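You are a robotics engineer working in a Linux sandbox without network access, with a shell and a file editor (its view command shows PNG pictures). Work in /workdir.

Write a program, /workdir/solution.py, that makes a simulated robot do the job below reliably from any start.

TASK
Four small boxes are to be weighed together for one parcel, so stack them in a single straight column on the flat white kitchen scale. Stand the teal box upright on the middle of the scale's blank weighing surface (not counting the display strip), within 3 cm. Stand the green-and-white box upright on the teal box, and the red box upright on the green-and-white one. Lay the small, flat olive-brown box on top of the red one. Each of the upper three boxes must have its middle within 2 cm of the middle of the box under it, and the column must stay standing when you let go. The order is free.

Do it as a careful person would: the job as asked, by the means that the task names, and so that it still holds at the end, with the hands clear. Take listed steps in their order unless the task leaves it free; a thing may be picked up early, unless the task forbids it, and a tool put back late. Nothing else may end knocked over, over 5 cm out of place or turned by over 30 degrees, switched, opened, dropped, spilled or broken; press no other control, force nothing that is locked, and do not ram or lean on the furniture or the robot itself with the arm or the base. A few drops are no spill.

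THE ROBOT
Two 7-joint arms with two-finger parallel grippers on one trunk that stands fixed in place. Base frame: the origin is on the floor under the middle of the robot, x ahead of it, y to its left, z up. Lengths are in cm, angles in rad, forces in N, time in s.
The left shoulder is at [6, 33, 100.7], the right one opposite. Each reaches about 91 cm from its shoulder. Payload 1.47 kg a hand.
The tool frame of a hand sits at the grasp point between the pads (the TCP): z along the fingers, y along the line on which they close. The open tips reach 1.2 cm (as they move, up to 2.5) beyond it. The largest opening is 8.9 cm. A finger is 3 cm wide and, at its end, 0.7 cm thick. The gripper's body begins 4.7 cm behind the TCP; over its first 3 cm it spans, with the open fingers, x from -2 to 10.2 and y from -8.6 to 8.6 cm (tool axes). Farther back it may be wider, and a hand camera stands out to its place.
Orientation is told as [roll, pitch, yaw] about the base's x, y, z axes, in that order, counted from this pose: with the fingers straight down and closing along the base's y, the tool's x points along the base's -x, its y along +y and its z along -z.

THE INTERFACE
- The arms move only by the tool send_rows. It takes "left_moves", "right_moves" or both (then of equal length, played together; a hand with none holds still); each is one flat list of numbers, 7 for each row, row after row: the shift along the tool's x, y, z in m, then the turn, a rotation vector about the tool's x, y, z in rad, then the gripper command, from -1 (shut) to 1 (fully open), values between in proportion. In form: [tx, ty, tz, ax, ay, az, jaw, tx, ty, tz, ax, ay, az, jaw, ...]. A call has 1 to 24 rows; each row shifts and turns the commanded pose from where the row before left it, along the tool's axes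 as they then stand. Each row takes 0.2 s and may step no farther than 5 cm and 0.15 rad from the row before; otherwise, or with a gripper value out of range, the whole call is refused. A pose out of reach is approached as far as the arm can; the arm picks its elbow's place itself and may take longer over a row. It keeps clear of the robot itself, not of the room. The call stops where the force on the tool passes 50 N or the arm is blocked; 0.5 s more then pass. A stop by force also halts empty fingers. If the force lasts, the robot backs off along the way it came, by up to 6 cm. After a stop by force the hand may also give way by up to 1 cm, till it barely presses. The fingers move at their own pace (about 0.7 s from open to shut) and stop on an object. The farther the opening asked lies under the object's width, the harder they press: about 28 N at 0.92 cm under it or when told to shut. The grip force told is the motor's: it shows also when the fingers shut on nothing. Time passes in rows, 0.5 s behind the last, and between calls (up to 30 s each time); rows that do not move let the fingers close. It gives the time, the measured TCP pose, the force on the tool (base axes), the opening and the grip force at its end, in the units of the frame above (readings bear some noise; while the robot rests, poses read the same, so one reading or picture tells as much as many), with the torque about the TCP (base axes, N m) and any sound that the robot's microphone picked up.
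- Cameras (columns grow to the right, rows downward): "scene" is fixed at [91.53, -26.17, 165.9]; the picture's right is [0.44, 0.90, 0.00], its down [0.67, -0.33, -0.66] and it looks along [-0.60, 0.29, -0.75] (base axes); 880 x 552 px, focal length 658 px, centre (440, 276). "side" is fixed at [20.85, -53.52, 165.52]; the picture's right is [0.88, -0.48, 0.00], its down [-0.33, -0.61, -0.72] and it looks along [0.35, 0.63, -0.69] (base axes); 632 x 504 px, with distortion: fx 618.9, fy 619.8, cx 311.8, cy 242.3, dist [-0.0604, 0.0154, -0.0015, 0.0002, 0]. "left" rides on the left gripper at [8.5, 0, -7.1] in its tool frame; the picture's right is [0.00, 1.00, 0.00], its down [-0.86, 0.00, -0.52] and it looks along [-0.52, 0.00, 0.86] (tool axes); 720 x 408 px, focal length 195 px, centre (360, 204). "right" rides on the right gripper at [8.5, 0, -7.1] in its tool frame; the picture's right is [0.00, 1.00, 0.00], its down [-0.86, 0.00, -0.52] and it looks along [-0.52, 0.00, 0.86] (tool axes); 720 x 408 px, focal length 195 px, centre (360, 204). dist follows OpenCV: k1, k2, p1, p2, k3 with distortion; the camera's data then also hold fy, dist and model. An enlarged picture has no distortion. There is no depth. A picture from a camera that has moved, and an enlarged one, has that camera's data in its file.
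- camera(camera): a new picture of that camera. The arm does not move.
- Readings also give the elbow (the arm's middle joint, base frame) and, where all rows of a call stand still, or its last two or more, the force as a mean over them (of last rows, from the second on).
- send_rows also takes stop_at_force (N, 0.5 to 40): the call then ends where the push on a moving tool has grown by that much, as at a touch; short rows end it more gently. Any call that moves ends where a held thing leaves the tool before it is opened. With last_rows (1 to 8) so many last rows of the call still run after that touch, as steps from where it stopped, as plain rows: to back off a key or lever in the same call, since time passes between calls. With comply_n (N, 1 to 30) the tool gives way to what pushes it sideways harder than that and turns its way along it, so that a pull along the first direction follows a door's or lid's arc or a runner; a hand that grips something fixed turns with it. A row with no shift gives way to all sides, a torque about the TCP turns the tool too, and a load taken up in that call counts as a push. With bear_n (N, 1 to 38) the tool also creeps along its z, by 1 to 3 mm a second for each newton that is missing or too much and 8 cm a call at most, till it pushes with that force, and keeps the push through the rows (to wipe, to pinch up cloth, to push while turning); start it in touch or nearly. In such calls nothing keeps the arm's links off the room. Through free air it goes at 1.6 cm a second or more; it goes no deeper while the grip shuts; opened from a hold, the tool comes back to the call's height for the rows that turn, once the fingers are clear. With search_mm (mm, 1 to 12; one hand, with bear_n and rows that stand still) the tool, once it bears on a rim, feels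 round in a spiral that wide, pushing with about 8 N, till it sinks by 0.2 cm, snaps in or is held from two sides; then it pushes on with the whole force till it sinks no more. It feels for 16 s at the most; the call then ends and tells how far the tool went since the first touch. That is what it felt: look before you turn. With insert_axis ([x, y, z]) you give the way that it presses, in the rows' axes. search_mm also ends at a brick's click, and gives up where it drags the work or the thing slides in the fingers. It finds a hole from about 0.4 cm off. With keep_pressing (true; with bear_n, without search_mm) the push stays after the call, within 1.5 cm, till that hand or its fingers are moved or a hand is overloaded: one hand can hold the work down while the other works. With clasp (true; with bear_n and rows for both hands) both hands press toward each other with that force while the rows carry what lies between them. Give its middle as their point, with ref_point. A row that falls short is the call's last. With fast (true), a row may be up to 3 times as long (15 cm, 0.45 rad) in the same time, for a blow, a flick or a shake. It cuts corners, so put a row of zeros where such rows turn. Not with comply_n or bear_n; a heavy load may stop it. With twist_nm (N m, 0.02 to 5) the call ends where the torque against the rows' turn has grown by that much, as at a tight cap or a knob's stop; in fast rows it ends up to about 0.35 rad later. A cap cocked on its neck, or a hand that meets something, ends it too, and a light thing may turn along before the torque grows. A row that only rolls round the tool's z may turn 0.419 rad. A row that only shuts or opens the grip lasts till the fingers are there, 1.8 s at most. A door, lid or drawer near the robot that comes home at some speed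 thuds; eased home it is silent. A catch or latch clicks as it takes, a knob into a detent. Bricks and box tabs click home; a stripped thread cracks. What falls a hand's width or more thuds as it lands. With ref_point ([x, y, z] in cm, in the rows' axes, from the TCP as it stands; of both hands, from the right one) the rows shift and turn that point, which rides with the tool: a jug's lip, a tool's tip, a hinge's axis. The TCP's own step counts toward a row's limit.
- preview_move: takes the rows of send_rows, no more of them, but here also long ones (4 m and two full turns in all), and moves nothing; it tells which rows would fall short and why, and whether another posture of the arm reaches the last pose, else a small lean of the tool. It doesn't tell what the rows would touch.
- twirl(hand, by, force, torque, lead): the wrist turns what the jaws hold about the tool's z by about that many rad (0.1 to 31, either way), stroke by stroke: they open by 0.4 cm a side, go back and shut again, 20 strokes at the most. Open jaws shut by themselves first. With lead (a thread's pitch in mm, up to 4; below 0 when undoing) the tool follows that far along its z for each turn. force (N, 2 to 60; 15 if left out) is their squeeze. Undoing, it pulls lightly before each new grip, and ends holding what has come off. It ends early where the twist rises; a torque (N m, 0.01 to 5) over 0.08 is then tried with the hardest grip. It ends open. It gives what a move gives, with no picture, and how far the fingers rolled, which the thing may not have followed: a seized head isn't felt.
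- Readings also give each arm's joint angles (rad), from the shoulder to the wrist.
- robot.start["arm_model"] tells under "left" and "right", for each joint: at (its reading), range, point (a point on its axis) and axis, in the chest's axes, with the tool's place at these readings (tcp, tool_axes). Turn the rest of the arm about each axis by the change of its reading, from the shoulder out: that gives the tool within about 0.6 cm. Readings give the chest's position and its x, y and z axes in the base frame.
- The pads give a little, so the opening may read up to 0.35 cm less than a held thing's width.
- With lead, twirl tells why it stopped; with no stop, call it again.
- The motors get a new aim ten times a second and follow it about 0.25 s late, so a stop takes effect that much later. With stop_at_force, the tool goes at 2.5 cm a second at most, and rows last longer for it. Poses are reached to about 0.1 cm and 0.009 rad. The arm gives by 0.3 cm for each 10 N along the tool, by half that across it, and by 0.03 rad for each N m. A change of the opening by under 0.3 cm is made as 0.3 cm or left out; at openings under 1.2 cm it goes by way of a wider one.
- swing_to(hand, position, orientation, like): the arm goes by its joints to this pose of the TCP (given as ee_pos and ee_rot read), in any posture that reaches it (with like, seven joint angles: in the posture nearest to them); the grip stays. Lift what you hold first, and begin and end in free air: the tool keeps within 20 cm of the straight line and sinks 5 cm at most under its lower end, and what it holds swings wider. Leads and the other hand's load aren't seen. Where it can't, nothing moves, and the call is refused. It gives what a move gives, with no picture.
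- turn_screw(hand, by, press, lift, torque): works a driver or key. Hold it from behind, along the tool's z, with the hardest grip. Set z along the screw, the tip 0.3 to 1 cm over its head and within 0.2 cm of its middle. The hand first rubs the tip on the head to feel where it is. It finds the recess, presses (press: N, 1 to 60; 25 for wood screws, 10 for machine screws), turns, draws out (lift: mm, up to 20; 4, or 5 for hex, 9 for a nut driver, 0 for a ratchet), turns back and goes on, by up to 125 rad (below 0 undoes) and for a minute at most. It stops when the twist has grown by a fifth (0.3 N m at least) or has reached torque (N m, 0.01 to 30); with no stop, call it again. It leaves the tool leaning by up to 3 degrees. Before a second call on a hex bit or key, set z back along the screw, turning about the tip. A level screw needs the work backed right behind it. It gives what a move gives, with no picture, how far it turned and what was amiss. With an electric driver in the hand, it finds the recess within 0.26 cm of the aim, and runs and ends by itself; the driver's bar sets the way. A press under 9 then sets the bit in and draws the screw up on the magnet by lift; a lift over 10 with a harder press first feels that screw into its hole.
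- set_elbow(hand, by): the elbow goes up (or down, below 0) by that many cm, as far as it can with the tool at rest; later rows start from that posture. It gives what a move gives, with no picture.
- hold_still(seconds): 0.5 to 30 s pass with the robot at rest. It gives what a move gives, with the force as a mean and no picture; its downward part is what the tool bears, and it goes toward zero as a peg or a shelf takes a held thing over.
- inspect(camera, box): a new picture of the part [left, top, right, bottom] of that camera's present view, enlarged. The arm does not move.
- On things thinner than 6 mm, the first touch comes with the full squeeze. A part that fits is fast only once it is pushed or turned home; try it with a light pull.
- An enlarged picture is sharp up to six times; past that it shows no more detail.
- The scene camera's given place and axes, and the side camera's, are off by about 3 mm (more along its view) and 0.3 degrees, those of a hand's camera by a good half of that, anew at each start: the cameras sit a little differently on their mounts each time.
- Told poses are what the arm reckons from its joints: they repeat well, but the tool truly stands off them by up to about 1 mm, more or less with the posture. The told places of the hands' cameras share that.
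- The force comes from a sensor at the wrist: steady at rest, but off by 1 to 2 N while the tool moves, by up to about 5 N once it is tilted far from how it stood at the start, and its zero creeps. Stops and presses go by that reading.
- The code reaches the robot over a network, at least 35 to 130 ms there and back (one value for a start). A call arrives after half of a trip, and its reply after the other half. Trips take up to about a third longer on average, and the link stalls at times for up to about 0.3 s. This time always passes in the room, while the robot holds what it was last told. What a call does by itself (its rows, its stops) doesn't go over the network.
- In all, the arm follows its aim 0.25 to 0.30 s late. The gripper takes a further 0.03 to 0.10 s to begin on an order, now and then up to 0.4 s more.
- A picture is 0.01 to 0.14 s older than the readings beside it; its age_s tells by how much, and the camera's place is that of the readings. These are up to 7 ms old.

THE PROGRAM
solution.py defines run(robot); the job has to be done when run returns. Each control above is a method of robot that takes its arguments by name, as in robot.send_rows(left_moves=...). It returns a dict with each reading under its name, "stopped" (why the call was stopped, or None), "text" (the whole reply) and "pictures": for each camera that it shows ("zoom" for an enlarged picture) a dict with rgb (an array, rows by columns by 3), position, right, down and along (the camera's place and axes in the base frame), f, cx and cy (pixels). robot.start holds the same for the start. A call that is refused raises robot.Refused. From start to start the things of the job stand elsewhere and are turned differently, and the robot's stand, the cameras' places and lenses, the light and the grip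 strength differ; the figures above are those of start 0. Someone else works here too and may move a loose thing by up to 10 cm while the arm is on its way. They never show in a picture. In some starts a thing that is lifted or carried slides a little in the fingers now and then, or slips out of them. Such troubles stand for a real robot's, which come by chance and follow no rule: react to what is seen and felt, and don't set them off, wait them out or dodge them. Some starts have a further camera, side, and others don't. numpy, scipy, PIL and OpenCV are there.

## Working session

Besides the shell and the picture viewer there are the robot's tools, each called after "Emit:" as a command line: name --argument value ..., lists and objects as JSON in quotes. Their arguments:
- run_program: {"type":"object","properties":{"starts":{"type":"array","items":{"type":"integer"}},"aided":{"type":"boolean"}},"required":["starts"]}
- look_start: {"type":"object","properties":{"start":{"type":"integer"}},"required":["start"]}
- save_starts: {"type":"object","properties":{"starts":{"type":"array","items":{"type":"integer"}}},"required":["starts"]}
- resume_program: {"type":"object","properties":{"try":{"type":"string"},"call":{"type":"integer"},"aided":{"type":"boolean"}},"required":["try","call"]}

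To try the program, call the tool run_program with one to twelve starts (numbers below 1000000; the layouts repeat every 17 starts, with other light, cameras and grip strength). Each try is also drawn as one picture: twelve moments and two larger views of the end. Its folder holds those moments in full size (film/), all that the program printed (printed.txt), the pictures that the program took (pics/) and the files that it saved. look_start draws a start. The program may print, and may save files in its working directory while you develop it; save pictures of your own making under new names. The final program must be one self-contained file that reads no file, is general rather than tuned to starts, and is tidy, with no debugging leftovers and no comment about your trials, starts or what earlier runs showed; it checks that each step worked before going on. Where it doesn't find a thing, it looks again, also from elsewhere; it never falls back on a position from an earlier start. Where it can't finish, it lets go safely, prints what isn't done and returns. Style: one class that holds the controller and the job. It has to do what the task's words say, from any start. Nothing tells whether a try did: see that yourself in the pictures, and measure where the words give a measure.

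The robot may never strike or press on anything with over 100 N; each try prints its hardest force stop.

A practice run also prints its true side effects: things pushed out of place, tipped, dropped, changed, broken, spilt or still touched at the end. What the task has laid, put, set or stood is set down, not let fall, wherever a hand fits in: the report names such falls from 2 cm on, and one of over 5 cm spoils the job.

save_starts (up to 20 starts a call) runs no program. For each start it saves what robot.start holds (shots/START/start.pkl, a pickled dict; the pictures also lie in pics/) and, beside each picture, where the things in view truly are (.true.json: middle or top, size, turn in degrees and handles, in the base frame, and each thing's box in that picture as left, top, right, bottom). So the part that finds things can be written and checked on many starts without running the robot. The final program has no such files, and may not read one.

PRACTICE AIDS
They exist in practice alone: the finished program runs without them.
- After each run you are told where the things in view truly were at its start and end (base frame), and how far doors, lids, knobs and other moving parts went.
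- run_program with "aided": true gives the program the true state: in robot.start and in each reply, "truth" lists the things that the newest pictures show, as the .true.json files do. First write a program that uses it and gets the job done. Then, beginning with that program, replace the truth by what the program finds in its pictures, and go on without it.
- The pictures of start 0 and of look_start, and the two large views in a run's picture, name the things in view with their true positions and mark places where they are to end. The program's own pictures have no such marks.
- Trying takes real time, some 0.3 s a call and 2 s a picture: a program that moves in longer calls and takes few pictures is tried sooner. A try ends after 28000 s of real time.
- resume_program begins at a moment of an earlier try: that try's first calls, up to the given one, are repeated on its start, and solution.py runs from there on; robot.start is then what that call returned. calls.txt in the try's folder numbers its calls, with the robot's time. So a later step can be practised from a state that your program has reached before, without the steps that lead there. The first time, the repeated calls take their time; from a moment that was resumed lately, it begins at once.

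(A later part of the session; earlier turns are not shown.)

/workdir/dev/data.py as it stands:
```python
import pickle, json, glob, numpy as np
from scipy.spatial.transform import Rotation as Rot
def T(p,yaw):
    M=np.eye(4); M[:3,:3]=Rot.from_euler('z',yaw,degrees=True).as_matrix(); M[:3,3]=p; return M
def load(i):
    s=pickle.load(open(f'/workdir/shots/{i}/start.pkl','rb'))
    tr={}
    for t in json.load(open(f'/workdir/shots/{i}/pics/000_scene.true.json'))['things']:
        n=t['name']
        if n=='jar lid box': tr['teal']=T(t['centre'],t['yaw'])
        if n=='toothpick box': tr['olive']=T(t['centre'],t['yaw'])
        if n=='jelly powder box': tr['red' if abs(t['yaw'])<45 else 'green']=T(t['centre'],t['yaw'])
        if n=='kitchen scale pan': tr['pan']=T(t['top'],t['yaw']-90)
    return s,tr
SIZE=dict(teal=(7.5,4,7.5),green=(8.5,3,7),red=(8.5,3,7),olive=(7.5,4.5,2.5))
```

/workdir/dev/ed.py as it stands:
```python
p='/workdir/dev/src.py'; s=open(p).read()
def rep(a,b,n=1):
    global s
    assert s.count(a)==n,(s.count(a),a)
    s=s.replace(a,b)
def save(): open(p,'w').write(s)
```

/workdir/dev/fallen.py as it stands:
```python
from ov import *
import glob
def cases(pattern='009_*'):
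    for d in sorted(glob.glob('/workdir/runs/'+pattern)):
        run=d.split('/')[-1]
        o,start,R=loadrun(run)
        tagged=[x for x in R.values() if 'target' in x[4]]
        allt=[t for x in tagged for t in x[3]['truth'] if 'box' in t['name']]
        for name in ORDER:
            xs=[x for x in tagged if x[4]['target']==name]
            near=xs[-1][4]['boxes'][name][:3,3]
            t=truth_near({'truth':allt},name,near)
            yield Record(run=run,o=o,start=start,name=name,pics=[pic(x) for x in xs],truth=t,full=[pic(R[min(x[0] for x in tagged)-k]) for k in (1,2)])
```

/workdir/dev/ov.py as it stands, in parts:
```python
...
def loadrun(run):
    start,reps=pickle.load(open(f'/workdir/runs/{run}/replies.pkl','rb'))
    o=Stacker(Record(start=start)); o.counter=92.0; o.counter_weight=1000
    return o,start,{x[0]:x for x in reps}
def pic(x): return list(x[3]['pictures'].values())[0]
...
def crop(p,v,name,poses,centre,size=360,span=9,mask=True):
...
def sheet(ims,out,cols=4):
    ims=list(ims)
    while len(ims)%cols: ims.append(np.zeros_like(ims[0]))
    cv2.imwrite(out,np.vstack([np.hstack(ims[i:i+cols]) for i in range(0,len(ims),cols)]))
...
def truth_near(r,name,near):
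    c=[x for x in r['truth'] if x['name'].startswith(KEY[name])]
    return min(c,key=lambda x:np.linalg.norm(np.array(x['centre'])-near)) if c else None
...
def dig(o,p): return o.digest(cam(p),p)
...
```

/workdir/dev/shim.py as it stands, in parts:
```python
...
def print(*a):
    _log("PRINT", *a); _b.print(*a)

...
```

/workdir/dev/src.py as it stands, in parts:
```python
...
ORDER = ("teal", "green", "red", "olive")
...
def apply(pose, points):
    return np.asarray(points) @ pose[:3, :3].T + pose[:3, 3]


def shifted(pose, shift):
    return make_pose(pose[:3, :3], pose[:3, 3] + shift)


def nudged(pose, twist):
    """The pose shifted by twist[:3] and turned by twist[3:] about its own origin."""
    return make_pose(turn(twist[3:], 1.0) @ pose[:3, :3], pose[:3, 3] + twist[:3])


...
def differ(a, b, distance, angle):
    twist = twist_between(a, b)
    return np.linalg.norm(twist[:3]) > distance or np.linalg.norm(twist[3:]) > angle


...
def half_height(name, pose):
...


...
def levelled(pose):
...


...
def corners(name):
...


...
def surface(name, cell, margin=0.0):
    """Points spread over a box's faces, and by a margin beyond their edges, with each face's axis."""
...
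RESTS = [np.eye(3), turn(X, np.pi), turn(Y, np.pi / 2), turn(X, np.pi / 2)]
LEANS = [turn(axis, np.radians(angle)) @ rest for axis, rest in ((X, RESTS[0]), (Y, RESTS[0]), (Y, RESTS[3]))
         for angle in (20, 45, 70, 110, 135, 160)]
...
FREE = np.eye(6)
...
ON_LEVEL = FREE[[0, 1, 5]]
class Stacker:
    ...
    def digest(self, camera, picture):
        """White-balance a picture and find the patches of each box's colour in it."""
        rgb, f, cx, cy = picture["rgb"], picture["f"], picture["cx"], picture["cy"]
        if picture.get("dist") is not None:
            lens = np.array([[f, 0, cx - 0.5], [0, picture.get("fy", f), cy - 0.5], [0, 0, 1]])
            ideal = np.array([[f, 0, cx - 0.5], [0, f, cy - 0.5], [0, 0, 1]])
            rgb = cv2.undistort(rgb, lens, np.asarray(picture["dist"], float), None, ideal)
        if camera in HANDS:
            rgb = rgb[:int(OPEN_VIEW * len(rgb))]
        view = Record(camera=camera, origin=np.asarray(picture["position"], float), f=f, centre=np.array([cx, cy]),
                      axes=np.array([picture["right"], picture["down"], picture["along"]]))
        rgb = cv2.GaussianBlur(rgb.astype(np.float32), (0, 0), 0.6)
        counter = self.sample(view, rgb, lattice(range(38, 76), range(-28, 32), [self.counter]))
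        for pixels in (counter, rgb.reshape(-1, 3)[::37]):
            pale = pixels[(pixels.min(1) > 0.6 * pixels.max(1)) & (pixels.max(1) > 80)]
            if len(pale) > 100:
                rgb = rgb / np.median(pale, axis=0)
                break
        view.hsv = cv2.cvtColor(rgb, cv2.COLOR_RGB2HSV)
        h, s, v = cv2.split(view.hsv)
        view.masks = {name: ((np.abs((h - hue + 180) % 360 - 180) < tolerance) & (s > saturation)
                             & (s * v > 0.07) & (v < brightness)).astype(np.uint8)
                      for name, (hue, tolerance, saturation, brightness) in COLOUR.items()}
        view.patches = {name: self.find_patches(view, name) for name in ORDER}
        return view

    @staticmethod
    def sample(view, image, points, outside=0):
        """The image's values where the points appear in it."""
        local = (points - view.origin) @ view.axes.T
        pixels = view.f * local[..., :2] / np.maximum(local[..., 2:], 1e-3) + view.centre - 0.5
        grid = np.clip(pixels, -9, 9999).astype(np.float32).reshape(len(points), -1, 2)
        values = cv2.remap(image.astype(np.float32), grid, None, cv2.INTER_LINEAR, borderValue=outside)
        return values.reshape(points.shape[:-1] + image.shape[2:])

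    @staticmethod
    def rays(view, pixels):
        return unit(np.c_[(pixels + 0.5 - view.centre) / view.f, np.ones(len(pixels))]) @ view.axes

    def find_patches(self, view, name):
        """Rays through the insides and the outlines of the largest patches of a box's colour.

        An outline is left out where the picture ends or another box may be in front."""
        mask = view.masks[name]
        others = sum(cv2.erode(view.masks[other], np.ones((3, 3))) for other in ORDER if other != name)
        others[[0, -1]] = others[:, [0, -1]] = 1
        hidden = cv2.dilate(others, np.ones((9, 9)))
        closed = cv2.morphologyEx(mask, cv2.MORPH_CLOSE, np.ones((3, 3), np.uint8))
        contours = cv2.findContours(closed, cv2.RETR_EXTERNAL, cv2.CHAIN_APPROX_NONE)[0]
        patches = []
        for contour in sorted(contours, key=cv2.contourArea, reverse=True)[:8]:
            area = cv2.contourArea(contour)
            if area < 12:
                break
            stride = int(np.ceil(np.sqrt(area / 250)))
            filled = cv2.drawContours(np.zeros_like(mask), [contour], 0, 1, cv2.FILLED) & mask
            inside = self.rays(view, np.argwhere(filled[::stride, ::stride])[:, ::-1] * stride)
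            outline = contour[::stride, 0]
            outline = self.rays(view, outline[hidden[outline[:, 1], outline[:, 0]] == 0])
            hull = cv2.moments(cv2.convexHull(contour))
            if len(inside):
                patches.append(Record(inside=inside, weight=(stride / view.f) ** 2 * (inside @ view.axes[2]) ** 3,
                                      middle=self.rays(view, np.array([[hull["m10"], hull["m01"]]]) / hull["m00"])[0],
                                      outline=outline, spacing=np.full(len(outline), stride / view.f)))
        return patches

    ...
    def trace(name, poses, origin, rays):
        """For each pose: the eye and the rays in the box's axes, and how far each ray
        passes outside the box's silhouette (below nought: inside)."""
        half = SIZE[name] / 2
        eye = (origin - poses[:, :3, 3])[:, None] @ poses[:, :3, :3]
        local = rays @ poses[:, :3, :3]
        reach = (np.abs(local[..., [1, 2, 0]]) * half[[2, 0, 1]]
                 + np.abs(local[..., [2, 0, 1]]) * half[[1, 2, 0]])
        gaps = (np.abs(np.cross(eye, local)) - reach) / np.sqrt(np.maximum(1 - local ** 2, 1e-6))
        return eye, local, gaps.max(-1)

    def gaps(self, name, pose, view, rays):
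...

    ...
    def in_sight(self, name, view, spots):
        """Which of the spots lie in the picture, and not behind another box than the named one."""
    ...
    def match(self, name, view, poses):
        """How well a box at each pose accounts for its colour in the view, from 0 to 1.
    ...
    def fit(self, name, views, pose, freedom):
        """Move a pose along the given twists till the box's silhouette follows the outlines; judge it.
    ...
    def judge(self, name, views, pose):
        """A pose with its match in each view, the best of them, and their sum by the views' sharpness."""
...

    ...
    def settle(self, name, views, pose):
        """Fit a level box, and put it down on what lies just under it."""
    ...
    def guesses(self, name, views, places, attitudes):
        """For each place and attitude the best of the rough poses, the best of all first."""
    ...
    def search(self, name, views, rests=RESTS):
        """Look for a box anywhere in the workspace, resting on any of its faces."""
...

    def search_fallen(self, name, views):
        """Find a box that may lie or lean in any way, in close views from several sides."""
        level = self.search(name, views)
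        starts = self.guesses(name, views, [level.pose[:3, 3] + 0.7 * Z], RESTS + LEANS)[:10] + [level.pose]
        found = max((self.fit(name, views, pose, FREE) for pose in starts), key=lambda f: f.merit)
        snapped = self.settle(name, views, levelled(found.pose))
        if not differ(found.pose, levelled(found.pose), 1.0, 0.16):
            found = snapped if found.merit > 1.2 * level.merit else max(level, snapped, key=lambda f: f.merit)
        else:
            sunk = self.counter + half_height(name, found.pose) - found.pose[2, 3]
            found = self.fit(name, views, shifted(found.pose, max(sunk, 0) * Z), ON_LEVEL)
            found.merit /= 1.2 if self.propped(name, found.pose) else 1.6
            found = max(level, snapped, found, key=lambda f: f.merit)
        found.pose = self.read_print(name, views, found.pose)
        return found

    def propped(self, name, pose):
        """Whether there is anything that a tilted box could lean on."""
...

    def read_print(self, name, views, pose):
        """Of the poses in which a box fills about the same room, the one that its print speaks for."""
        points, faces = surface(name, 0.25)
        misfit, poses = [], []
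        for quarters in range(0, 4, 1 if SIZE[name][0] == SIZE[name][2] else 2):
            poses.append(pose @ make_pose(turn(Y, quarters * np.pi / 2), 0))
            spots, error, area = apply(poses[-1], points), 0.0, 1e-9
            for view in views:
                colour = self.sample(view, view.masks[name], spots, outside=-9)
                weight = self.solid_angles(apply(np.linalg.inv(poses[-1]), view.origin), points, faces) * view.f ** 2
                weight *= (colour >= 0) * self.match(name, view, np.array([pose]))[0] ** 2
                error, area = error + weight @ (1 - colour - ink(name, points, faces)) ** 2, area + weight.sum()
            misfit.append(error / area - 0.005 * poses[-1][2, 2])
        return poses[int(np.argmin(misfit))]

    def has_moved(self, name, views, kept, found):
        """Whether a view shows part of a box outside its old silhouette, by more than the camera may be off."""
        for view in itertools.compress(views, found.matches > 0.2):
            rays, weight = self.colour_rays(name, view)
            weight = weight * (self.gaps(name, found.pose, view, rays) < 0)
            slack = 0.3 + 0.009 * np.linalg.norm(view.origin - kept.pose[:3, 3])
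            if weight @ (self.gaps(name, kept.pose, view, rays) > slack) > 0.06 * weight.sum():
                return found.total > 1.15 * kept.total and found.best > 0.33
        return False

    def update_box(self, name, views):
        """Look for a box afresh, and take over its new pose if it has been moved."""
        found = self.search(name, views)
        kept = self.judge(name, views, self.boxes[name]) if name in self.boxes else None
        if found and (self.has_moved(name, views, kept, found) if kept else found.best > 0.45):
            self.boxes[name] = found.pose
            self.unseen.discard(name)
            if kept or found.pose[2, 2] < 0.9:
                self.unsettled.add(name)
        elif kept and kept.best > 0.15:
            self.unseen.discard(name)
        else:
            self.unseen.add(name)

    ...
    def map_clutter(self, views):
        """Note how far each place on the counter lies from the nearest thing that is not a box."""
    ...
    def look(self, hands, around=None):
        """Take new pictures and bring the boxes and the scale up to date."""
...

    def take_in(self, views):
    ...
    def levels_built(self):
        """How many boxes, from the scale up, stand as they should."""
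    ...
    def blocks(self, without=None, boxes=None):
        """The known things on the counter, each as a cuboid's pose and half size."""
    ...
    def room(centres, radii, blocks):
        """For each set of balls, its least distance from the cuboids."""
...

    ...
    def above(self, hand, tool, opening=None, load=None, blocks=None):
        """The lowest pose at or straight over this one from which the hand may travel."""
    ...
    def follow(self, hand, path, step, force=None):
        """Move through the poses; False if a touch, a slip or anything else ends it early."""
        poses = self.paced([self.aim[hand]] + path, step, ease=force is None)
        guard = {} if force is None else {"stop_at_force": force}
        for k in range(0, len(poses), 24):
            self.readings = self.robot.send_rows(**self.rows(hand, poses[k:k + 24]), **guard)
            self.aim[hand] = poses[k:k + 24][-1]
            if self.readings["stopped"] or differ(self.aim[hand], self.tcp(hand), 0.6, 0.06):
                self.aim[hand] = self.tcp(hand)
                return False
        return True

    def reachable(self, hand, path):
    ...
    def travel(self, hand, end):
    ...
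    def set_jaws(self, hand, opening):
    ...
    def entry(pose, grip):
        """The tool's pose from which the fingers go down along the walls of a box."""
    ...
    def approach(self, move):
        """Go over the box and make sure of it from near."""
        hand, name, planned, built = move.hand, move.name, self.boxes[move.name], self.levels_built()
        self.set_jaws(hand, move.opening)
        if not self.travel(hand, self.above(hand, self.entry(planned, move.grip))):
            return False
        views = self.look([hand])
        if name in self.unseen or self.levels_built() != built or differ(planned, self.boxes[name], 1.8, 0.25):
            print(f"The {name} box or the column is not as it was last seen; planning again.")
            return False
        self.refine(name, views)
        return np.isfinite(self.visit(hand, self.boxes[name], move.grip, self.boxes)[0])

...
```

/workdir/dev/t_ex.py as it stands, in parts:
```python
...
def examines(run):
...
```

View /workdir/dev/m1.png

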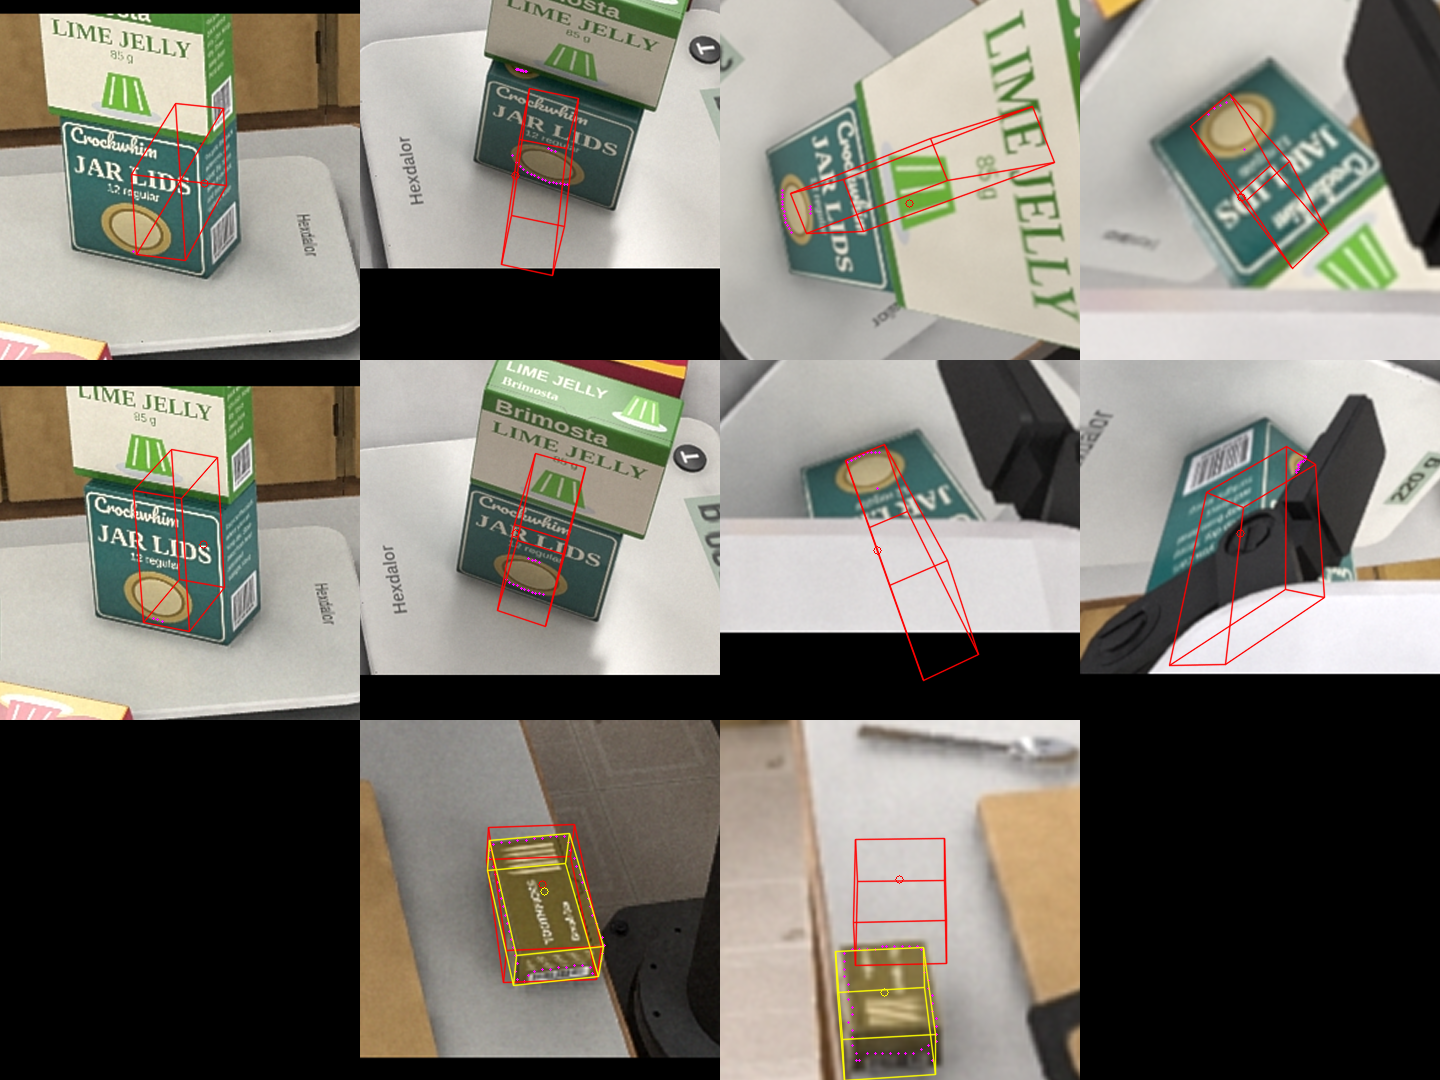

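```bash
cd /workdir && cp dev/src.py dev/src_v4.py && python3 - <<'EOF'
import sys; sys.path.insert(0,'dev')
from ed import *
rep('''        view.patches = {name: self.find_patches(view, name) for name in ORDER}
''','''        # The golden disc printed on the teal box would pass for olive.
        cv2.drawContours(view.masks["olive"], self.contours(view.masks["teal"]), -1, 0, cv2.FILLED)
        view.patches = {name: self.find_patches(view, name) for name in ORDER}
''')
rep('''    def find_patches(self, view, name):
''','''    @staticmethod
    def contours(mask):
        closed = cv2.morphologyEx(mask, cv2.MORPH_CLOSE, np.ones((3, 3), np.uint8))
        return cv2.findContours(closed, cv2.RETR_EXTERNAL, cv2.CHAIN_APPROX_NONE)[0]

    def find_patches(self, view, name):
''')
rep('''        closed = cv2.morphologyEx(mask, cv2.MORPH_CLOSE, np.ones((3, 3), np.uint8))
        contours = cv2.findContours(closed, cv2.RETR_EXTERNAL, cv2.CHAIN_APPROX_NONE)[0]
        patches = []
        for contour in sorted(contours, key=cv2.contourArea, reverse=True)[:8]:
''','''        patches = []
        for contour in sorted(self.contours(mask), key=cv2.contourArea, reverse=True)[:8]:
''')
rep('''        return eye, local, gaps.max(-1)
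''','''        behind = (eye * local).sum(-1) > 0
        return eye, local, gaps.max(-1) + 99 * behind
''')
rep('''        """Whether a view shows part of a box outside its old silhouette, by more than the camera may be off."""
''','''        """Whether a view shows part of a box outside its old silhouette, by more than the camera may be off."""
        if found.best < 0.33 or found.total < 1.15 * kept.total or (kept.matches - found.matches).max() > 0.5:
            return False
''')
rep('''                return found.total > 1.15 * kept.total and found.best > 0.33
''','''                return True
''')
rep('''        """Look for a box afresh, and take over its new pose if it has been moved."""
''','''        """If the views show its place, look for a box afresh and take over its new pose if it has been moved."""
        if name in self.boxes and not self.shown(name, views):
            return
''')
rep('''    def update_box(self, name, views):
''','''    def shown(self, name, views):
        return any(self.in_sight(name, view, apply(self.boxes[name], corners(name))).mean() > 0.3 for view in views)

    def update_box(self, name, views):
''')
rep('''        found.pose = self.read_print(name, views, found.pose)
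        return found
''','''        found = max(found, self.judge(name, views, self.boxes[name]), key=lambda f: f.total)
        found.pose = self.read_print(name, views, found.pose)
        return found
''')
rep('''                colour = self.sample(view, view.masks[name], spots, outside=-9)
''','''                colour = self.sample(view, view.masks[name], spots)
''')
rep('''                weight *= (colour >= 0) * self.match(name, view, np.array([pose]))[0] ** 2
''','''                weight *= self.in_sight(name, view, spots) * self.match(name, view, pose[None])[0] ** 2
''')
save()
EOF
cat dev/t_fall.py dev/t_start.py; python3 dev/t_one.py 012_start205 olive 118,119,122,126 338,339,340 221,222,226,229
```

```text
import sys,time; sys.path.insert(0,'/workdir/dev')
from fallen import *
n=0;T=0;last=None
for c in cases(*sys.argv[1:]):
    o=c.o
    if o.scale is None:
        sv=[dig(o,p) for p in c.start['pictures'].values()]; o.take_in(sv); o.map_clutter(sv)
        o.take_in([dig(o,p) for p in c.full])
    views=[dig(o,p) for p in c.pics]; t=time.time()
    if c.name not in o.boxes: o.update_box(c.name,views)
    if c.name not in o.boxes: print(c.run,c.name,'NONE'); continue
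    o.dbg=None; f=o.search_fallen(c.name,views); n+=1; T+=time.time()-t; o.boxes[c.name]=f.pose
    e=f.pose[:3,3]-c.truth['centre']; tilt=np.degrees(np.arccos(np.clip(f.pose[2,2],-1,1)))
    flag=np.linalg.norm(e)>0.7 or abs(tilt-c.truth['tilt'])>6
    if o.dbg or flag or np.linalg.norm(e)>0.5 or f.best<0.5: print(c.run[-3:],f'{c.name:6}',e,f"tilt {tilt:.0f}/{c.truth['tilt']}",f.matches,o.dbg and np.array(o.dbg),'<<<<' if flag else '')
print(n,'cases',T/n)
import sys,time; sys.path.insert(0,'/workdir/dev')
import data
from src import *
np.set_printoptions(precision=2,suppress=True,linewidth=200)
noside='ns' in sys.argv
E=[];C=[];S=[]
for i in range(57):
    s,tr=data.load(i); o=Stacker(Record(start=s)); t=time.time()
    views=[o.digest(c,p) for c,p in s['pictures'].items() if not(noside and c=='side')]
    o.take_in(views)
    C.append(o.counter-92); msg=''
    for n in ORDER:
        if n not in o.boxes: msg+=f' {n} missing'; continue
        e=o.boxes[n][:3,3]-tr[n][:3,3]; dy=np.degrees(wrap(2*(np.arctan2(o.boxes[n][1,0],o.boxes[n][0,0])-np.arctan2(tr[n][1,0],tr[n][0,0])))/2)
        E.append(np.r_[e,dy])
        if np.linalg.norm(e[:2])>0.9 or abs(dy)>8 or o.boxes[n][2,2]<0.9 or n in o.unsettled: msg+=f' {n} {e} {dy:.0f} up{o.boxes[n][2,2]:.1f} {n in o.unsettled}'
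    if o.scale is None: msg+=' noscale'
    else:
        e=o.scale[:3,3]-tr['pan'][:3,3]; S.append(e)
        if np.linalg.norm(e[:2])>1: msg+=f' scale {e}'
    if msg: print(i,len(views),f'{C[-1]:.2f}',msg)
E=np.array(E);S=np.array(S)
print('counter',np.mean(C),np.std(C),np.min(C),np.max(C)); print('box',E.mean(0),E.std(0),np.abs(E).max(0)); print('scale',S.mean(0),S.std(0),np.abs(S).max(0), time.time()-t)
118,119,122,126 found [ 54.21 -11.66  95.88] [0. 1. 0.] -111 [0.   0.24 0.08 0.52] tot 0.19 merit 0.8
118,119,122,126 kept [43.09 43.57 93.08] [0. 0. 1.] 89 [0. 0. 0. 0.] tot 0.00 merit 0.0
118,119,122,126 true [42.8  43.2  93.08] [0. 0. 1.] -90 [0. 0. 0. 0.] tot 0.00 merit 0.0
338,339,340 found [42.77 42.92 93.13] [0. 0. 1.] -92 [0.   1.   0.98] tot 1.14 merit 30.5
338,339,340 kept [42.58 43.1  93.13] [0. 0. 1.] -90 [0.   1.   0.97] tot 1.13 merit 0.0
338,339,340 true [42.82 43.06 93.13] [0. 0. 1.] -92 [0.   1.   0.99] tot 1.15 merit 30.5
221,222,226,229 found [ 55.29 -10.03  97.47] [-1.  0.  0.] 153 [0.   0.24 0.47 0.05] tot 0.20 merit 0.8
221,222,226,229 kept [42.51 43.08 93.17] [-0. -0.  1.] -90 [0. 0. 0. 0.] tot 0.00 merit 0.0
221,222,226,229 true [42.8  43.2  93.17] [0. 0. 1.] -90 [0. 0. 0. 0.] tot 0.00 merit 0.0
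```

```bash
cd /workdir && python3 - <<'EOF'
import sys; sys.path.insert(0,'dev')
from ed import *
rep('''        # The golden disc printed on the teal box would pass for olive.
        cv2.drawContours(view.masks["olive"], self.contours(view.masks["teal"]), -1, 0, cv2.FILLED)
''','')
rep('''    @staticmethod
    def contours(mask):
        closed = cv2.morphologyEx(mask, cv2.MORPH_CLOSE, np.ones((3, 3), np.uint8))
        return cv2.findContours(closed, cv2.RETR_EXTERNAL, cv2.CHAIN_APPROX_NONE)[0]

''','')
rep('''        patches = []
        for contour in sorted(self.contours(mask), key=cv2.contourArea, reverse=True)[:8]:
''','''        closed = cv2.morphologyEx(mask, cv2.MORPH_CLOSE, np.ones((3, 3), np.uint8))
        contours = cv2.findContours(closed, cv2.RETR_EXTERNAL, cv2.CHAIN_APPROX_NONE)[0]
        patches = []
        for contour in sorted(contours, key=cv2.contourArea, reverse=True)[:8]:
''')
rep('''        hand, name, planned, built = move.hand, move.name, self.boxes[move.name], self.levels_built()
        self.set_jaws(hand, move.opening)
        if not self.travel(hand, self.above(hand, self.entry(planned, move.grip))):
            return False
        views = self.look([hand])
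        if name in self.unseen or self.levels_built() != built or differ(planned, self.boxes[name], 1.8, 0.25):
            print(f"The {name} box or the column is not as it was last seen; planning again.")
            return False
''','''        hand, name, planned, built = move.hand, move.name, dict(self.boxes), self.levels_built()
        self.set_jaws(hand, move.opening)
        if not self.travel(hand, self.above(hand, self.entry(planned[name], move.grip))):
            return False
        views = self.look([hand])
        moved = any(differ(planned[other], self.boxes[other], 1.8, 0.25) for other in ORDER)
        if moved or name in self.unseen or self.levels_built() != built:
            print("Things are not as they were last seen; planning again.")
            return False
''')
save()
EOF
sed -i 's/o.dbg=None; f=o.search_fallen/o.dbg=None; f=o.search_fallen/' dev/t_fall.py
(python3 dev/t_fall.py > /tmp/f1.txt 2>&1 & (python3 dev/t_start.py; python3 dev/t_start.py ns) > /tmp/f2.txt 2>&1; wait); cat /tmp/f1.txt /tmp/f2.txt
```

```text
101 red    [ 7.16  4.41 -3.4 ] tilt 90/22 [0.76 0.92 0.82 0.9 ] None <<<<
103 teal   [ 0.13  0.24 -0.95] tilt 0/16 [0.67 0.95 0.48 0.89] None <<<<
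105 red    [-0.65  0.03  0.  ] tilt 90/90 [0.89 1.   0.86 0.74] None 
105 olive  [-0.34 -0.26  1.76] tilt 76/0 [0.59 0.92 0.19 0.99] None <<<<
109 teal   [-0.74 -0.47 -0.9 ] tilt 90/105 [0.77 0.86 0.64 0.65] None <<<<
109 olive  [-0.14  0.2  -0.61] tilt 17/15 [0.89 0.91 0.89 0.9 ] None 
111 red    [ 0.18  0.19 -0.05] tilt 90/96 [0.59 0.73 0.55 0.84] None <<<<
48 cases 1.2619425853093464
15 4 -0.29  olive [ 0.15  0.94 -0.24] -2 up1.0 False
49 4 0.06  olive [-0.9   0.12  0.11] 1 up1.0 False
55 4 -0.74  olive [-0.29  1.42 -0.69] -2 up1.0 False
counter -0.36115384625672353 0.18668499000358205 -0.7397797290797143 0.05761768473257689
box [ 0.08  0.12 -0.34 -0.03] [0.24 0.24 0.19 0.99] [0.9  1.42 0.74 3.75]
scale [ 0.1   0.05 -0.36] [0.2  0.16 0.19] [0.47 0.33 0.74] 1.8899669647216797
1 3 -0.86  olive [ 0.36  0.84 -0.81] -0 up1.0 False
9 3 -0.44  olive [ 0.15  0.91 -0.39] -1 up1.0 False
11 3 -0.28  teal [-1.07 -0.55 -0.23] 1 up1.0 False
15 3 -0.49  green [-0.27  0.95 -0.49] 0 up1.0 False red [-0.92  1.81 -0.49] 1 up1.0 False olive [-0.63  1.08 -0.44] 0 up1.0 False
26 3 -0.76  red [ 0.91  0.56 -0.76] 0 up1.0 False olive [ 0.41  1.23 -0.71] 2 up1.0 False
29 3 -0.38  olive [ 0.2   2.01 -0.33] -1 up1.0 False
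32 3 -0.34  olive [-1.05  0.92 -0.29] 4 up1.0 False
33 3 -0.26  olive [-0.15  1.05 -0.21] -1 up1.0 False
46 3 -0.12  olive [-1.65  0.88 -0.07] -2 up1.0 False
49 3 0.29  olive [-1.44  0.01  0.34] 3 up1.0 False
55 3 -0.64  olive [-0.2   1.24 -0.59] -2 up1.0 False
counter -0.4220905579867456 0.22539115074491384 -0.8619226252949233 0.2930110788969955
box [ 0.15  0.15 -0.4   0.05] [0.38 0.35 0.23 1.19] [1.65 2.01 0.86 4.25]
scale [ 0.17  0.02 -0.42] [0.23 0.19 0.23] [0.53 0.33 0.86] 1.4090492725372314
```

```bash
cd /workdir && cat dev/fallen.py; mkdir -p /tmp/v4 && cp dev/*.py /tmp/v4/ && cp dev/src_v4.py /tmp/v4/src.py && sed -i 's#/workdir/dev#/tmp/v4#' /tmp/v4/*.py && python3 /tmp/v4/t_fall.py
```

```text
from ov import *
import glob
def cases(pattern='009_*'):
    for d in sorted(glob.glob('/workdir/runs/'+pattern)):
        run=d.split('/')[-1]
        o,start,R=loadrun(run)
        tagged=[x for x in R.values() if 'target' in x[4]]
        allt=[t for x in tagged for t in x[3]['truth'] if 'box' in t['name']]
        for name in ORDER:
            xs=[x for x in tagged if x[4]['target']==name]
            near=xs[-1][4]['boxes'][name][:3,3]
            t=truth_near({'truth':allt},name,near)
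            yield Record(run=run,o=o,start=start,name=name,pics=[pic(x) for x in xs],truth=t,full=[pic(R[min(x[0] for x in tagged)-k]) for k in (1,2)])
101 red    [ 7.16  4.41 -3.4 ] tilt 90/22 [0.76 0.92 0.82 0.9 ] None <<<<
103 teal   [ 0.13  0.24 -0.95] tilt 0/16 [0.67 0.95 0.48 0.89] None <<<<
105 olive  [-0.34 -0.26  1.76] tilt 76/0 [0.59 0.92 0.19 0.99] None <<<<
109 olive  [-0.11  0.2  -0.55] tilt 17/15 [0.9  0.9  0.89 0.9 ] None 
111 red    [ 0.18  0.19 -0.05] tilt 90/96 [0.59 0.73 0.55 0.84] None <<<<
48 cases 1.0843193630377452
```

```bash
cd /workdir && python3 - <<'EOF'
import sys; sys.path.insert(0,'dev')
from ed import *
rep('''        found = max(found, self.judge(name, views, self.boxes[name]), key=lambda f: f.total)
''','''        kept = self.judge(name, views, self.boxes[name])
        found = kept if kept.total > 1.08 * found.total else found
''')
save()
EOF
cat > dev/t_lean.py <<'EOF'
import sys,glob; sys.path.insert(0,'/workdir/dev')
from ov import *
from t_ex import examines
from fallen import cases
ims=[]
def study(tag,o,name,views,pics,t):
    level=o.search(name,views)
    starts=o.guesses(name,views,[level.pose[:3,3]+.7*Z],RESTS+LEANS)[:10]+[level.pose]
    fs=sorted((o.fit(name,views,p,FREE) for p in starts),key=lambda f:-f.merit)
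    f=fs[0]; sn=o.settle(name,views,levelled(f.pose))
    tl=lambda p:np.degrees(np.arccos(np.clip(p[2,2],-1,1)))
    print(tag,name,'true',t['centre'],t['tilt'])
    for k,x in (('level',level),('free',f),('free2',fs[1]),('snap',sn)): print('   ',k,x.pose[:3,3],'tilt %.0f off %.0f'%(tl(x.pose),np.degrees(np.arccos(np.abs(x.pose[2,:3]).max()))),'merit %.1f tot %.2f'%(x.merit,x.total),x.matches,'foot %.2f'%(x.pose[2,3]-half_height(name,x.pose)-o.counter), 'prop',o.propped(name,x.pose))
    ims.extend(([crop(p,v,name,[(f.pose,(0,255,255)),(level.pose,(0,0,255))],f.pose[:3,3],size=300,span=7) for p,v in zip(pics,views)]+[np.zeros((300,300,3),np.uint8)]*3)[:4])
run='012_start205'; o,start,R=loadrun(run)
sv=[o.digest(*x) for x in start['pictures'].items()]; o.take_in(sv); o.map_clutter(sv)
for place,g in examines(run):
    if g[0] not in (77,118,221): continue
    st=R[g[-1]][4]; views=[o.digest(R[n][2]['camera'],pic(R[n])) for n in g]
    o.boxes=dict(st['boxes']); o.scale=st['scale']; o.counter=st['counter']; o.load=None; o.take_in(views)
    study(g[0],o,'red',views,[pic(R[n]) for n in g],truth_near({'truth':[x for n in g for x in R[n][3].get('truth') or []]},'red',o.boxes['red'][:3,3]))
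for pat,nm in (('009_start103','teal'),('009_start105','olive')):
  for c in cases(pat):
    o=c.o
    if o.scale is None:
        sv=[dig(o,p) for p in c.start['pictures'].values()]; o.take_in(sv); o.map_clutter(sv); o.take_in([dig(o,p) for p in c.full])
    if c.name==nm: study(pat,o,nm,[dig(o,p) for p in c.pics],c.pics,c.truth)
sheet(ims,'/workdir/dev/m1.png',4)
EOF
python3 dev/t_lean.py
```

```text
77 red true [63.2, 4.2, 94.4] 104
    level [63.14  4.26 94.33] tilt 90 off 0 merit 145.6 tot 2.26 [0.89 0.65 0.86 0.86] foot 1.20 prop True
    free [63.19  4.27 94.25] tilt 88 off 3 merit 150.2 tot 2.25 [0.9  0.64 0.86 0.84] foot 0.80 prop True
    free2 [63.19  4.26 94.25] tilt 88 off 3 merit 150.2 tot 2.25 [0.9  0.64 0.86 0.84] foot 0.82 prop True
    snap [63.13  4.25 94.34] tilt 90 off 0 merit 142.8 tot 2.27 [0.89 0.65 0.85 0.86] foot 1.21 prop True
118 red true [63.4, 4.3, 94.4] 106
    level [63.16  3.93 93.33] tilt 90 off 0 merit 131.6 tot 1.97 [0.79 0.71 0.76 0.76] foot 0.00 prop True
    free [63.15  4.08 94.27] tilt 88 off 2 merit 142.8 tot 2.07 [0.83 0.68 0.81 0.74] foot 0.83 prop True
    free2 [63.15  4.07 94.28] tilt 89 off 1 merit 139.5 tot 2.07 [0.83 0.68 0.81 0.73] foot 0.85 prop True
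    snap [63.16  3.93 93.33] tilt 90 off 0 merit 131.6 tot 1.97 [0.79 0.71 0.76 0.76] foot 0.00 prop True
221 red true [63.4, 4.2, 94.4] 107
    level [63.79  4.92 93.42] tilt 90 off 0 merit 107.7 tot 1.92 [0.74 0.75 0.84 0.63] foot 0.00 prop True
    free [63.89  5.38 94.46] tilt 50 off 40 merit 121.6 tot 2.25 [0.72 0.94 0.84 0.64] foot -0.96 prop False
    free2 [63.89  5.38 94.47] tilt 50 off 40 merit 121.5 tot 2.25 [0.72 0.94 0.84 0.64] foot -0.95 prop False
    snap [63.82  5.01 93.42] tilt 90 off 0 merit 102.5 tot 1.81 [0.65 0.78 0.85 0.58] foot 0.00 prop True
009_start103 teal true [61.3, 3.4, 96.7] 16
    level [61.43  3.64 95.75] tilt 0 off 0 merit 112.5 tot 2.09 [0.67 0.95 0.48 0.89] foot 0.00 prop True
    free [61.43  3.78 95.79] tilt 16 off 16 merit 140.6 tot 2.19 [0.71 0.95 0.52 0.92] foot -0.87 prop True
    free2 [61.43  3.78 95.78] tilt 74 off 16 merit 139.6 tot 2.18 [0.68 0.95 0.59 0.9 ] foot -0.88 prop True
    snap [61.43  3.64 95.75] tilt 0 off 0 merit 112.3 tot 2.09 [0.67 0.95 0.48 0.89] foot 0.00 prop True
009_start105 olive true [60.1, -5.3, 93.2] 0
    level [59.26 -5.29 94.25] tilt 90 off 0 merit 29.7 tot 1.45 [0.34 0.78 0.03 0.97] foot 0.00 prop True
    free [59.64 -5.57 93.81] tilt 76 off 17 merit 47.0 tot 1.93 [0.6  0.9  0.17 1.  ] foot -1.28 prop True
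    free2 [59.58 -5.53 93.77] tilt 78 off 14 merit 45.7 tot 1.91 [0.61 0.88 0.14 0.99] foot -1.19 prop True
    snap [59.26 -5.29 94.25] tilt 90 off 0 merit 29.7 tot 1.45 [0.34 0.78 0.03 0.97] foot 0.00 prop True
```

View /workdir/dev/m1.png

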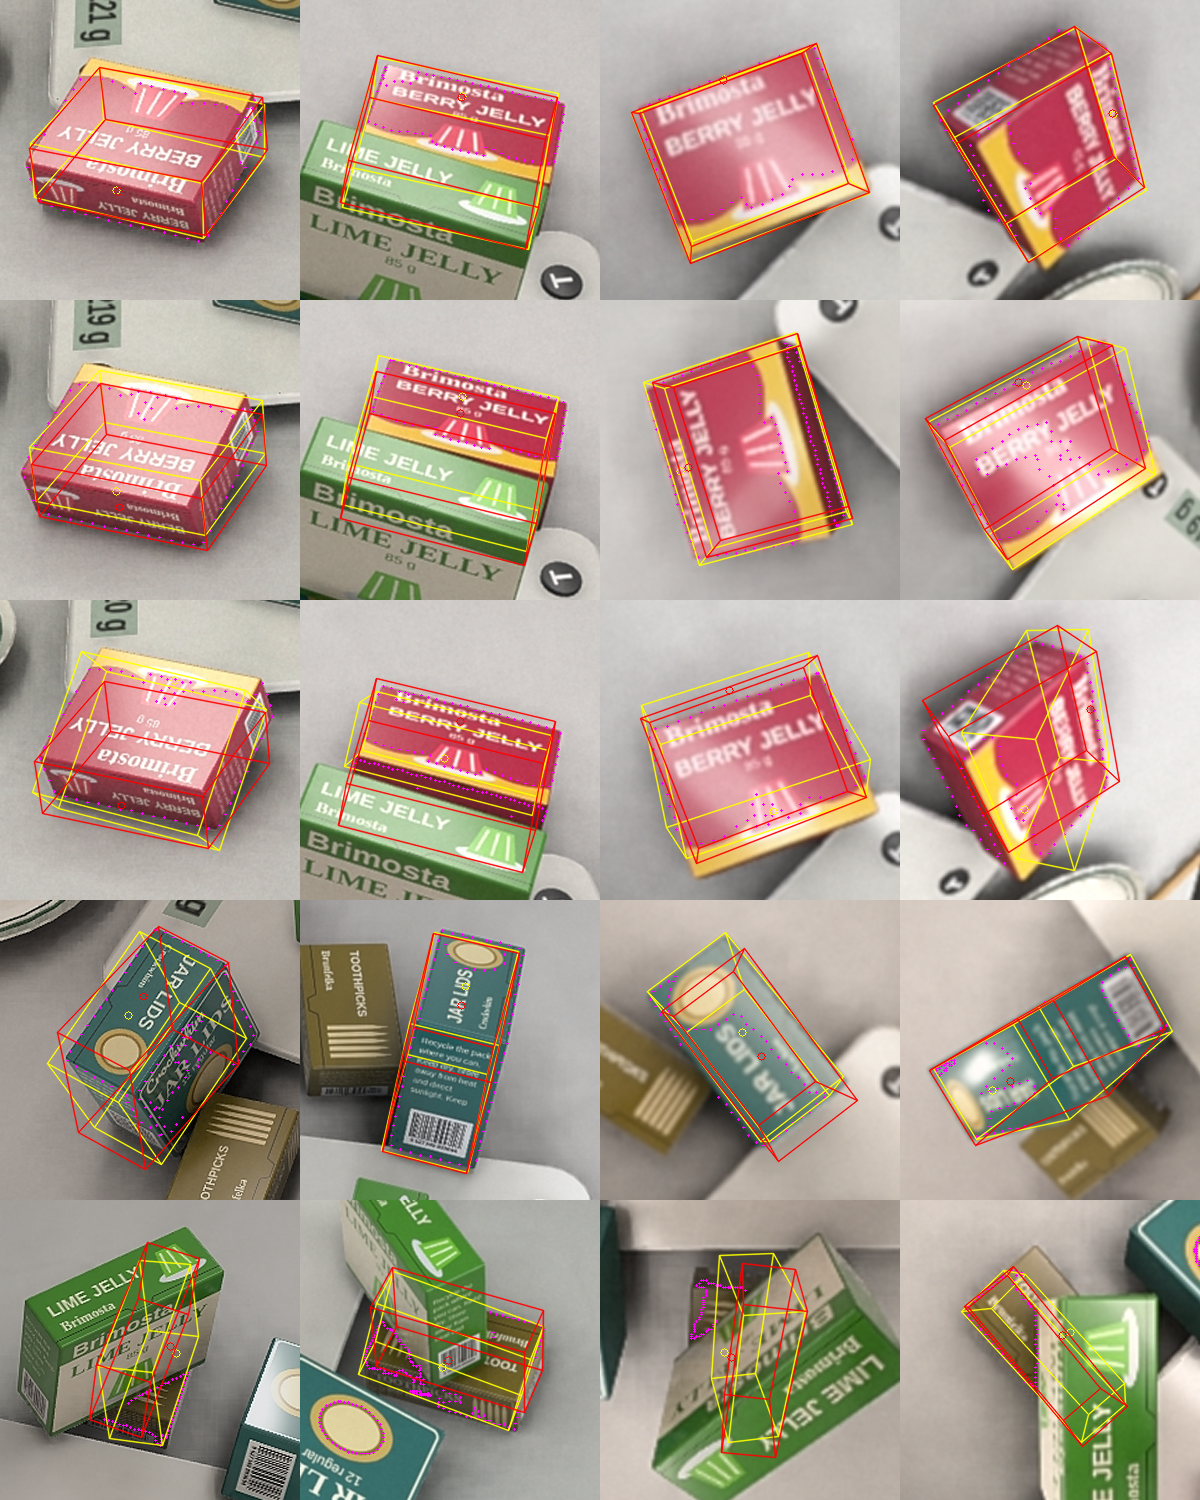

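```bash
cd /workdir && cat > dev/t_lean2.py <<'EOF'
import re
s=open('/workdir/dev/t_lean.py').read()
a=s.index("    starts=o.guesses"); b=s.index("    ims.extend")
s=s[:a]+'''    tl=lambda p:np.degrees(np.arccos(np.clip(p[2,2],-1,1)))
    print(tag,name,'true',t['centre'],t['tilt'],'level merit %.1f tot %.2f'%(level.merit,level.total))
    fs=[]
    for k in range(3):
      ax=level.pose[:3,k]
      if abs(ax[2])>.5: continue
      for sg in (1,-1):
        p=nudged(level.pose,np.r_[0,0,0,ax*sg*.27]); p=shifted(p,(o.counter+half_height(name,p)-p[2,3])*Z)
        for fr,nm in ((ON_LEVEL,'onlevel'),(FREE,'free')):
            x=o.fit(name,views,p,fr); fs.append(x)
            print('   ',k,sg,nm,x.pose[:3,3],'tilt %.0f off %.0f'%(tl(x.pose),np.degrees(np.arccos(np.abs(x.pose[2,:3]).max()))),'merit %.1f tot %.2f'%(x.merit,x.total),x.matches,'foot %.2f'%(x.pose[2,3]-half_height(name,x.pose)-o.counter), 'room %.2f'%o.room(apply(x.pose,surface(name,.5)[0]),0,o.blocks(name)))
    f=max(fs,key=lambda f:f.merit)
    print('    level room %.2f'%o.room(apply(level.pose,surface(name,.5)[0]),0,o.blocks(name)))
'''+s[b:]
exec(s)
EOF
python3 dev/t_lean2.py
```

```text
77 red true [63.2, 4.2, 94.4] 104 level merit 145.6 tot 2.26
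    0 1 onlevel [63.24  4.18 94.01] tilt 105 off 15 merit 176.8 tot 2.49 [0.84 0.82 0.89 0.9 ] foot 0.00 room 0.00
    0 1 free [63.19  4.26 94.26] tilt 88 off 3 merit 148.1 tot 2.25 [0.9  0.65 0.86 0.84] foot 0.84 room 0.15
    0 -1 onlevel [63.16  4.27 94.01] tilt 75 off 15 merit 114.8 tot 2.18 [0.88 0.66 0.84 0.8 ] foot 0.00 room 0.21
    0 -1 free [63.19  4.27 94.26] tilt 88 off 3 merit 148.1 tot 2.25 [0.9  0.64 0.86 0.84] foot 0.81 room 0.17
    2 1 onlevel [63.1   4.36 94.21] tilt 90 off 15 merit 90.3 tot 2.01 [0.8  0.64 0.84 0.79] foot 0.00 room 0.31
    2 1 free [63.19  4.26 94.26] tilt 88 off 3 merit 147.5 tot 2.25 [0.9  0.64 0.86 0.84] foot 0.83 room 0.16
    2 -1 onlevel [63.37  4.31 94.21] tilt 90 off 15 merit 107.4 tot 2.19 [0.87 0.65 0.86 0.83] foot 0.00 room 0.52
    2 -1 free [63.19  4.26 94.26] tilt 88 off 3 merit 147.0 tot 2.25 [0.9  0.64 0.86 0.84] foot 0.82 room 0.16
    level room 0.14
118 red true [63.4, 4.3, 94.4] 106 level merit 131.6 tot 1.97
    0 1 onlevel [63.23  4.2  94.21] tilt 105 off 15 merit 178.0 tot 2.37 [0.81 0.81 0.92 0.74] foot 0.00 room 0.00
    0 1 free [63.15  4.07 94.28] tilt 89 off 1 merit 138.4 tot 2.07 [0.83 0.68 0.81 0.73] foot 0.86 room -0.18
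    0 -1 onlevel [63.18  4.19 94.21] tilt 75 off 15 merit 118.5 tot 2.04 [0.82 0.67 0.79 0.76] foot 0.00 room -0.05
    0 -1 free [63.15  4.08 94.29] tilt 88 off 2 merit 138.3 tot 2.06 [0.83 0.68 0.81 0.73] foot 0.84 room -0.18
    2 1 onlevel [63.24  4.21 94.41] tilt 90 off 15 merit 88.8 tot 1.90 [0.78 0.63 0.83 0.7 ] foot 0.00 room 0.09
    2 1 free [63.15  4.08 94.29] tilt 88 off 2 merit 137.5 tot 2.06 [0.83 0.68 0.81 0.73] foot 0.86 room -0.19
    2 -1 onlevel [63.23  4.05 94.41] tilt 90 off 15 merit 92.1 tot 1.95 [0.8  0.66 0.8  0.71] foot 0.00 room 0.29
    2 -1 free [63.15  4.08 94.29] tilt 88 off 2 merit 137.3 tot 2.06 [0.83 0.68 0.81 0.73] foot 0.85 room -0.18
    level room -0.35
221 red true [63.4, 4.2, 94.4] 107 level merit 107.7 tot 1.92
    0 1 onlevel [63.67  4.71 94.3 ] tilt 105 off 15 merit 156.0 tot 2.26 [0.83 0.8  0.82 0.75] foot 0.00 room 0.20
    0 1 free [63.71  5.07 94.29] tilt 87 off 5 merit 97.4 tot 1.90 [0.86 0.59 0.82 0.64] foot 0.40 room 0.80
    0 -1 onlevel [63.74  5.11 94.3 ] tilt 75 off 15 merit 82.5 tot 1.90 [0.86 0.61 0.81 0.6 ] foot 0.00 room 0.71
    0 -1 free [63.71  5.08 94.3 ] tilt 87 off 5 merit 98.2 tot 1.91 [0.86 0.59 0.82 0.64] foot 0.40 room 0.82
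    2 1 onlevel [63.57  5.09 94.5 ] tilt 90 off 15 merit 63.7 tot 1.73 [0.83 0.57 0.78 0.58] foot 0.00 room 0.80
    2 1 free [63.71  5.07 94.3 ] tilt 87 off 5 merit 96.9 tot 1.90 [0.86 0.59 0.82 0.64] foot 0.41 room 0.81
    2 -1 onlevel [63.78  5.12 94.5 ] tilt 90 off 15 merit 79.2 tot 1.89 [0.87 0.59 0.79 0.63] foot 0.00 room 1.09
    2 -1 free [63.71  5.07 94.3 ] tilt 87 off 5 merit 97.4 tot 1.91 [0.86 0.59 0.82 0.64] foot 0.39 room 0.81
    level room 0.46
009_start103 teal true [61.3, 3.4, 96.7] 16 level merit 112.5 tot 2.09
    0 1 onlevel [61.39  3.47 96.15] tilt 15 off 15 merit 41.6 tot 1.52 [0.65 0.79 0.4  0.71] foot 0.00 room -0.90
    0 1 free [61.43  3.77 95.83] tilt 17 off 17 merit 135.6 tot 2.19 [0.7  0.95 0.52 0.92] foot -0.85 room -0.22
    0 -1 onlevel [61.31  3.61 96.15] tilt 15 off 15 merit 39.4 tot 1.52 [0.72 0.71 0.49 0.67] foot 0.00 room -0.32
    0 -1 free [61.43  3.77 95.82] tilt 17 off 17 merit 136.1 tot 2.19 [0.71 0.95 0.52 0.92] foot -0.85 room -0.22
    1 1 onlevel [61.42  3.63 96.61] tilt 15 off 15 merit 124.8 tot 2.16 [0.72 0.97 0.5  0.84] foot 0.00 room -0.18
    1 1 free [61.43  3.77 95.86] tilt 17 off 17 merit 133.4 tot 2.20 [0.71 0.95 0.52 0.92] foot -0.84 room -0.23
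    1 -1 onlevel [61.31  2.74 96.61] tilt 15 off 15 merit 81.2 tot 1.96 [0.66 0.94 0.41 0.83] foot 0.00 room -0.19
    1 -1 free [61.43  3.77 95.82] tilt 16 off 16 merit 135.5 tot 2.20 [0.71 0.95 0.52 0.92] foot -0.83 room -0.22
    level room -0.20
009_start105 olive true [60.1, -5.3, 93.2] 0 level merit 29.7 tot 1.45
    0 1 onlevel [59.73 -5.31 94.5 ] tilt 105 off 15 merit 26.7 tot 1.41 [0.52 0.7  0.2  0.9 ] foot 0.00 room -1.47
    0 1 free [59.45 -5.5  94.24] tilt 85 off 9 merit 40.3 tot 1.71 [0.5  0.85 0.08 0.97] foot -0.53 room -1.44
    0 -1 onlevel [59.61 -5.37 94.5 ] tilt 75 off 15 merit 33.0 tot 1.76 [0.53 0.83 0.13 0.99] foot 0.00 room -1.50
    0 -1 free [59.64 -5.54 93.97] tilt 77 off 15 merit 43.5 tot 1.87 [0.6  0.86 0.16 1.  ] foot -0.98 room -1.50
    2 1 onlevel [59.27 -5.61 95.17] tilt 90 off 15 merit 21.3 tot 1.10 [0.36 0.54 0.03 0.92] foot 0.00 room -1.49
    2 1 free [59.57 -5.51 94.09] tilt 79 off 12 merit 41.2 tot 1.84 [0.6  0.85 0.13 0.99] foot -0.75 room -1.45
    2 -1 onlevel [59.26 -5.71 95.17] tilt 90 off 15 merit 30.0 tot 1.30 [0.33 0.65 0.03 0.98] foot 0.00 room -1.48
    2 -1 free [59.61 -5.54 94.2 ] tilt 78 off 14 merit 41.2 tot 1.83 [0.59 0.84 0.14 1.  ] foot -0.74 room -1.47
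    level room -1.47
```

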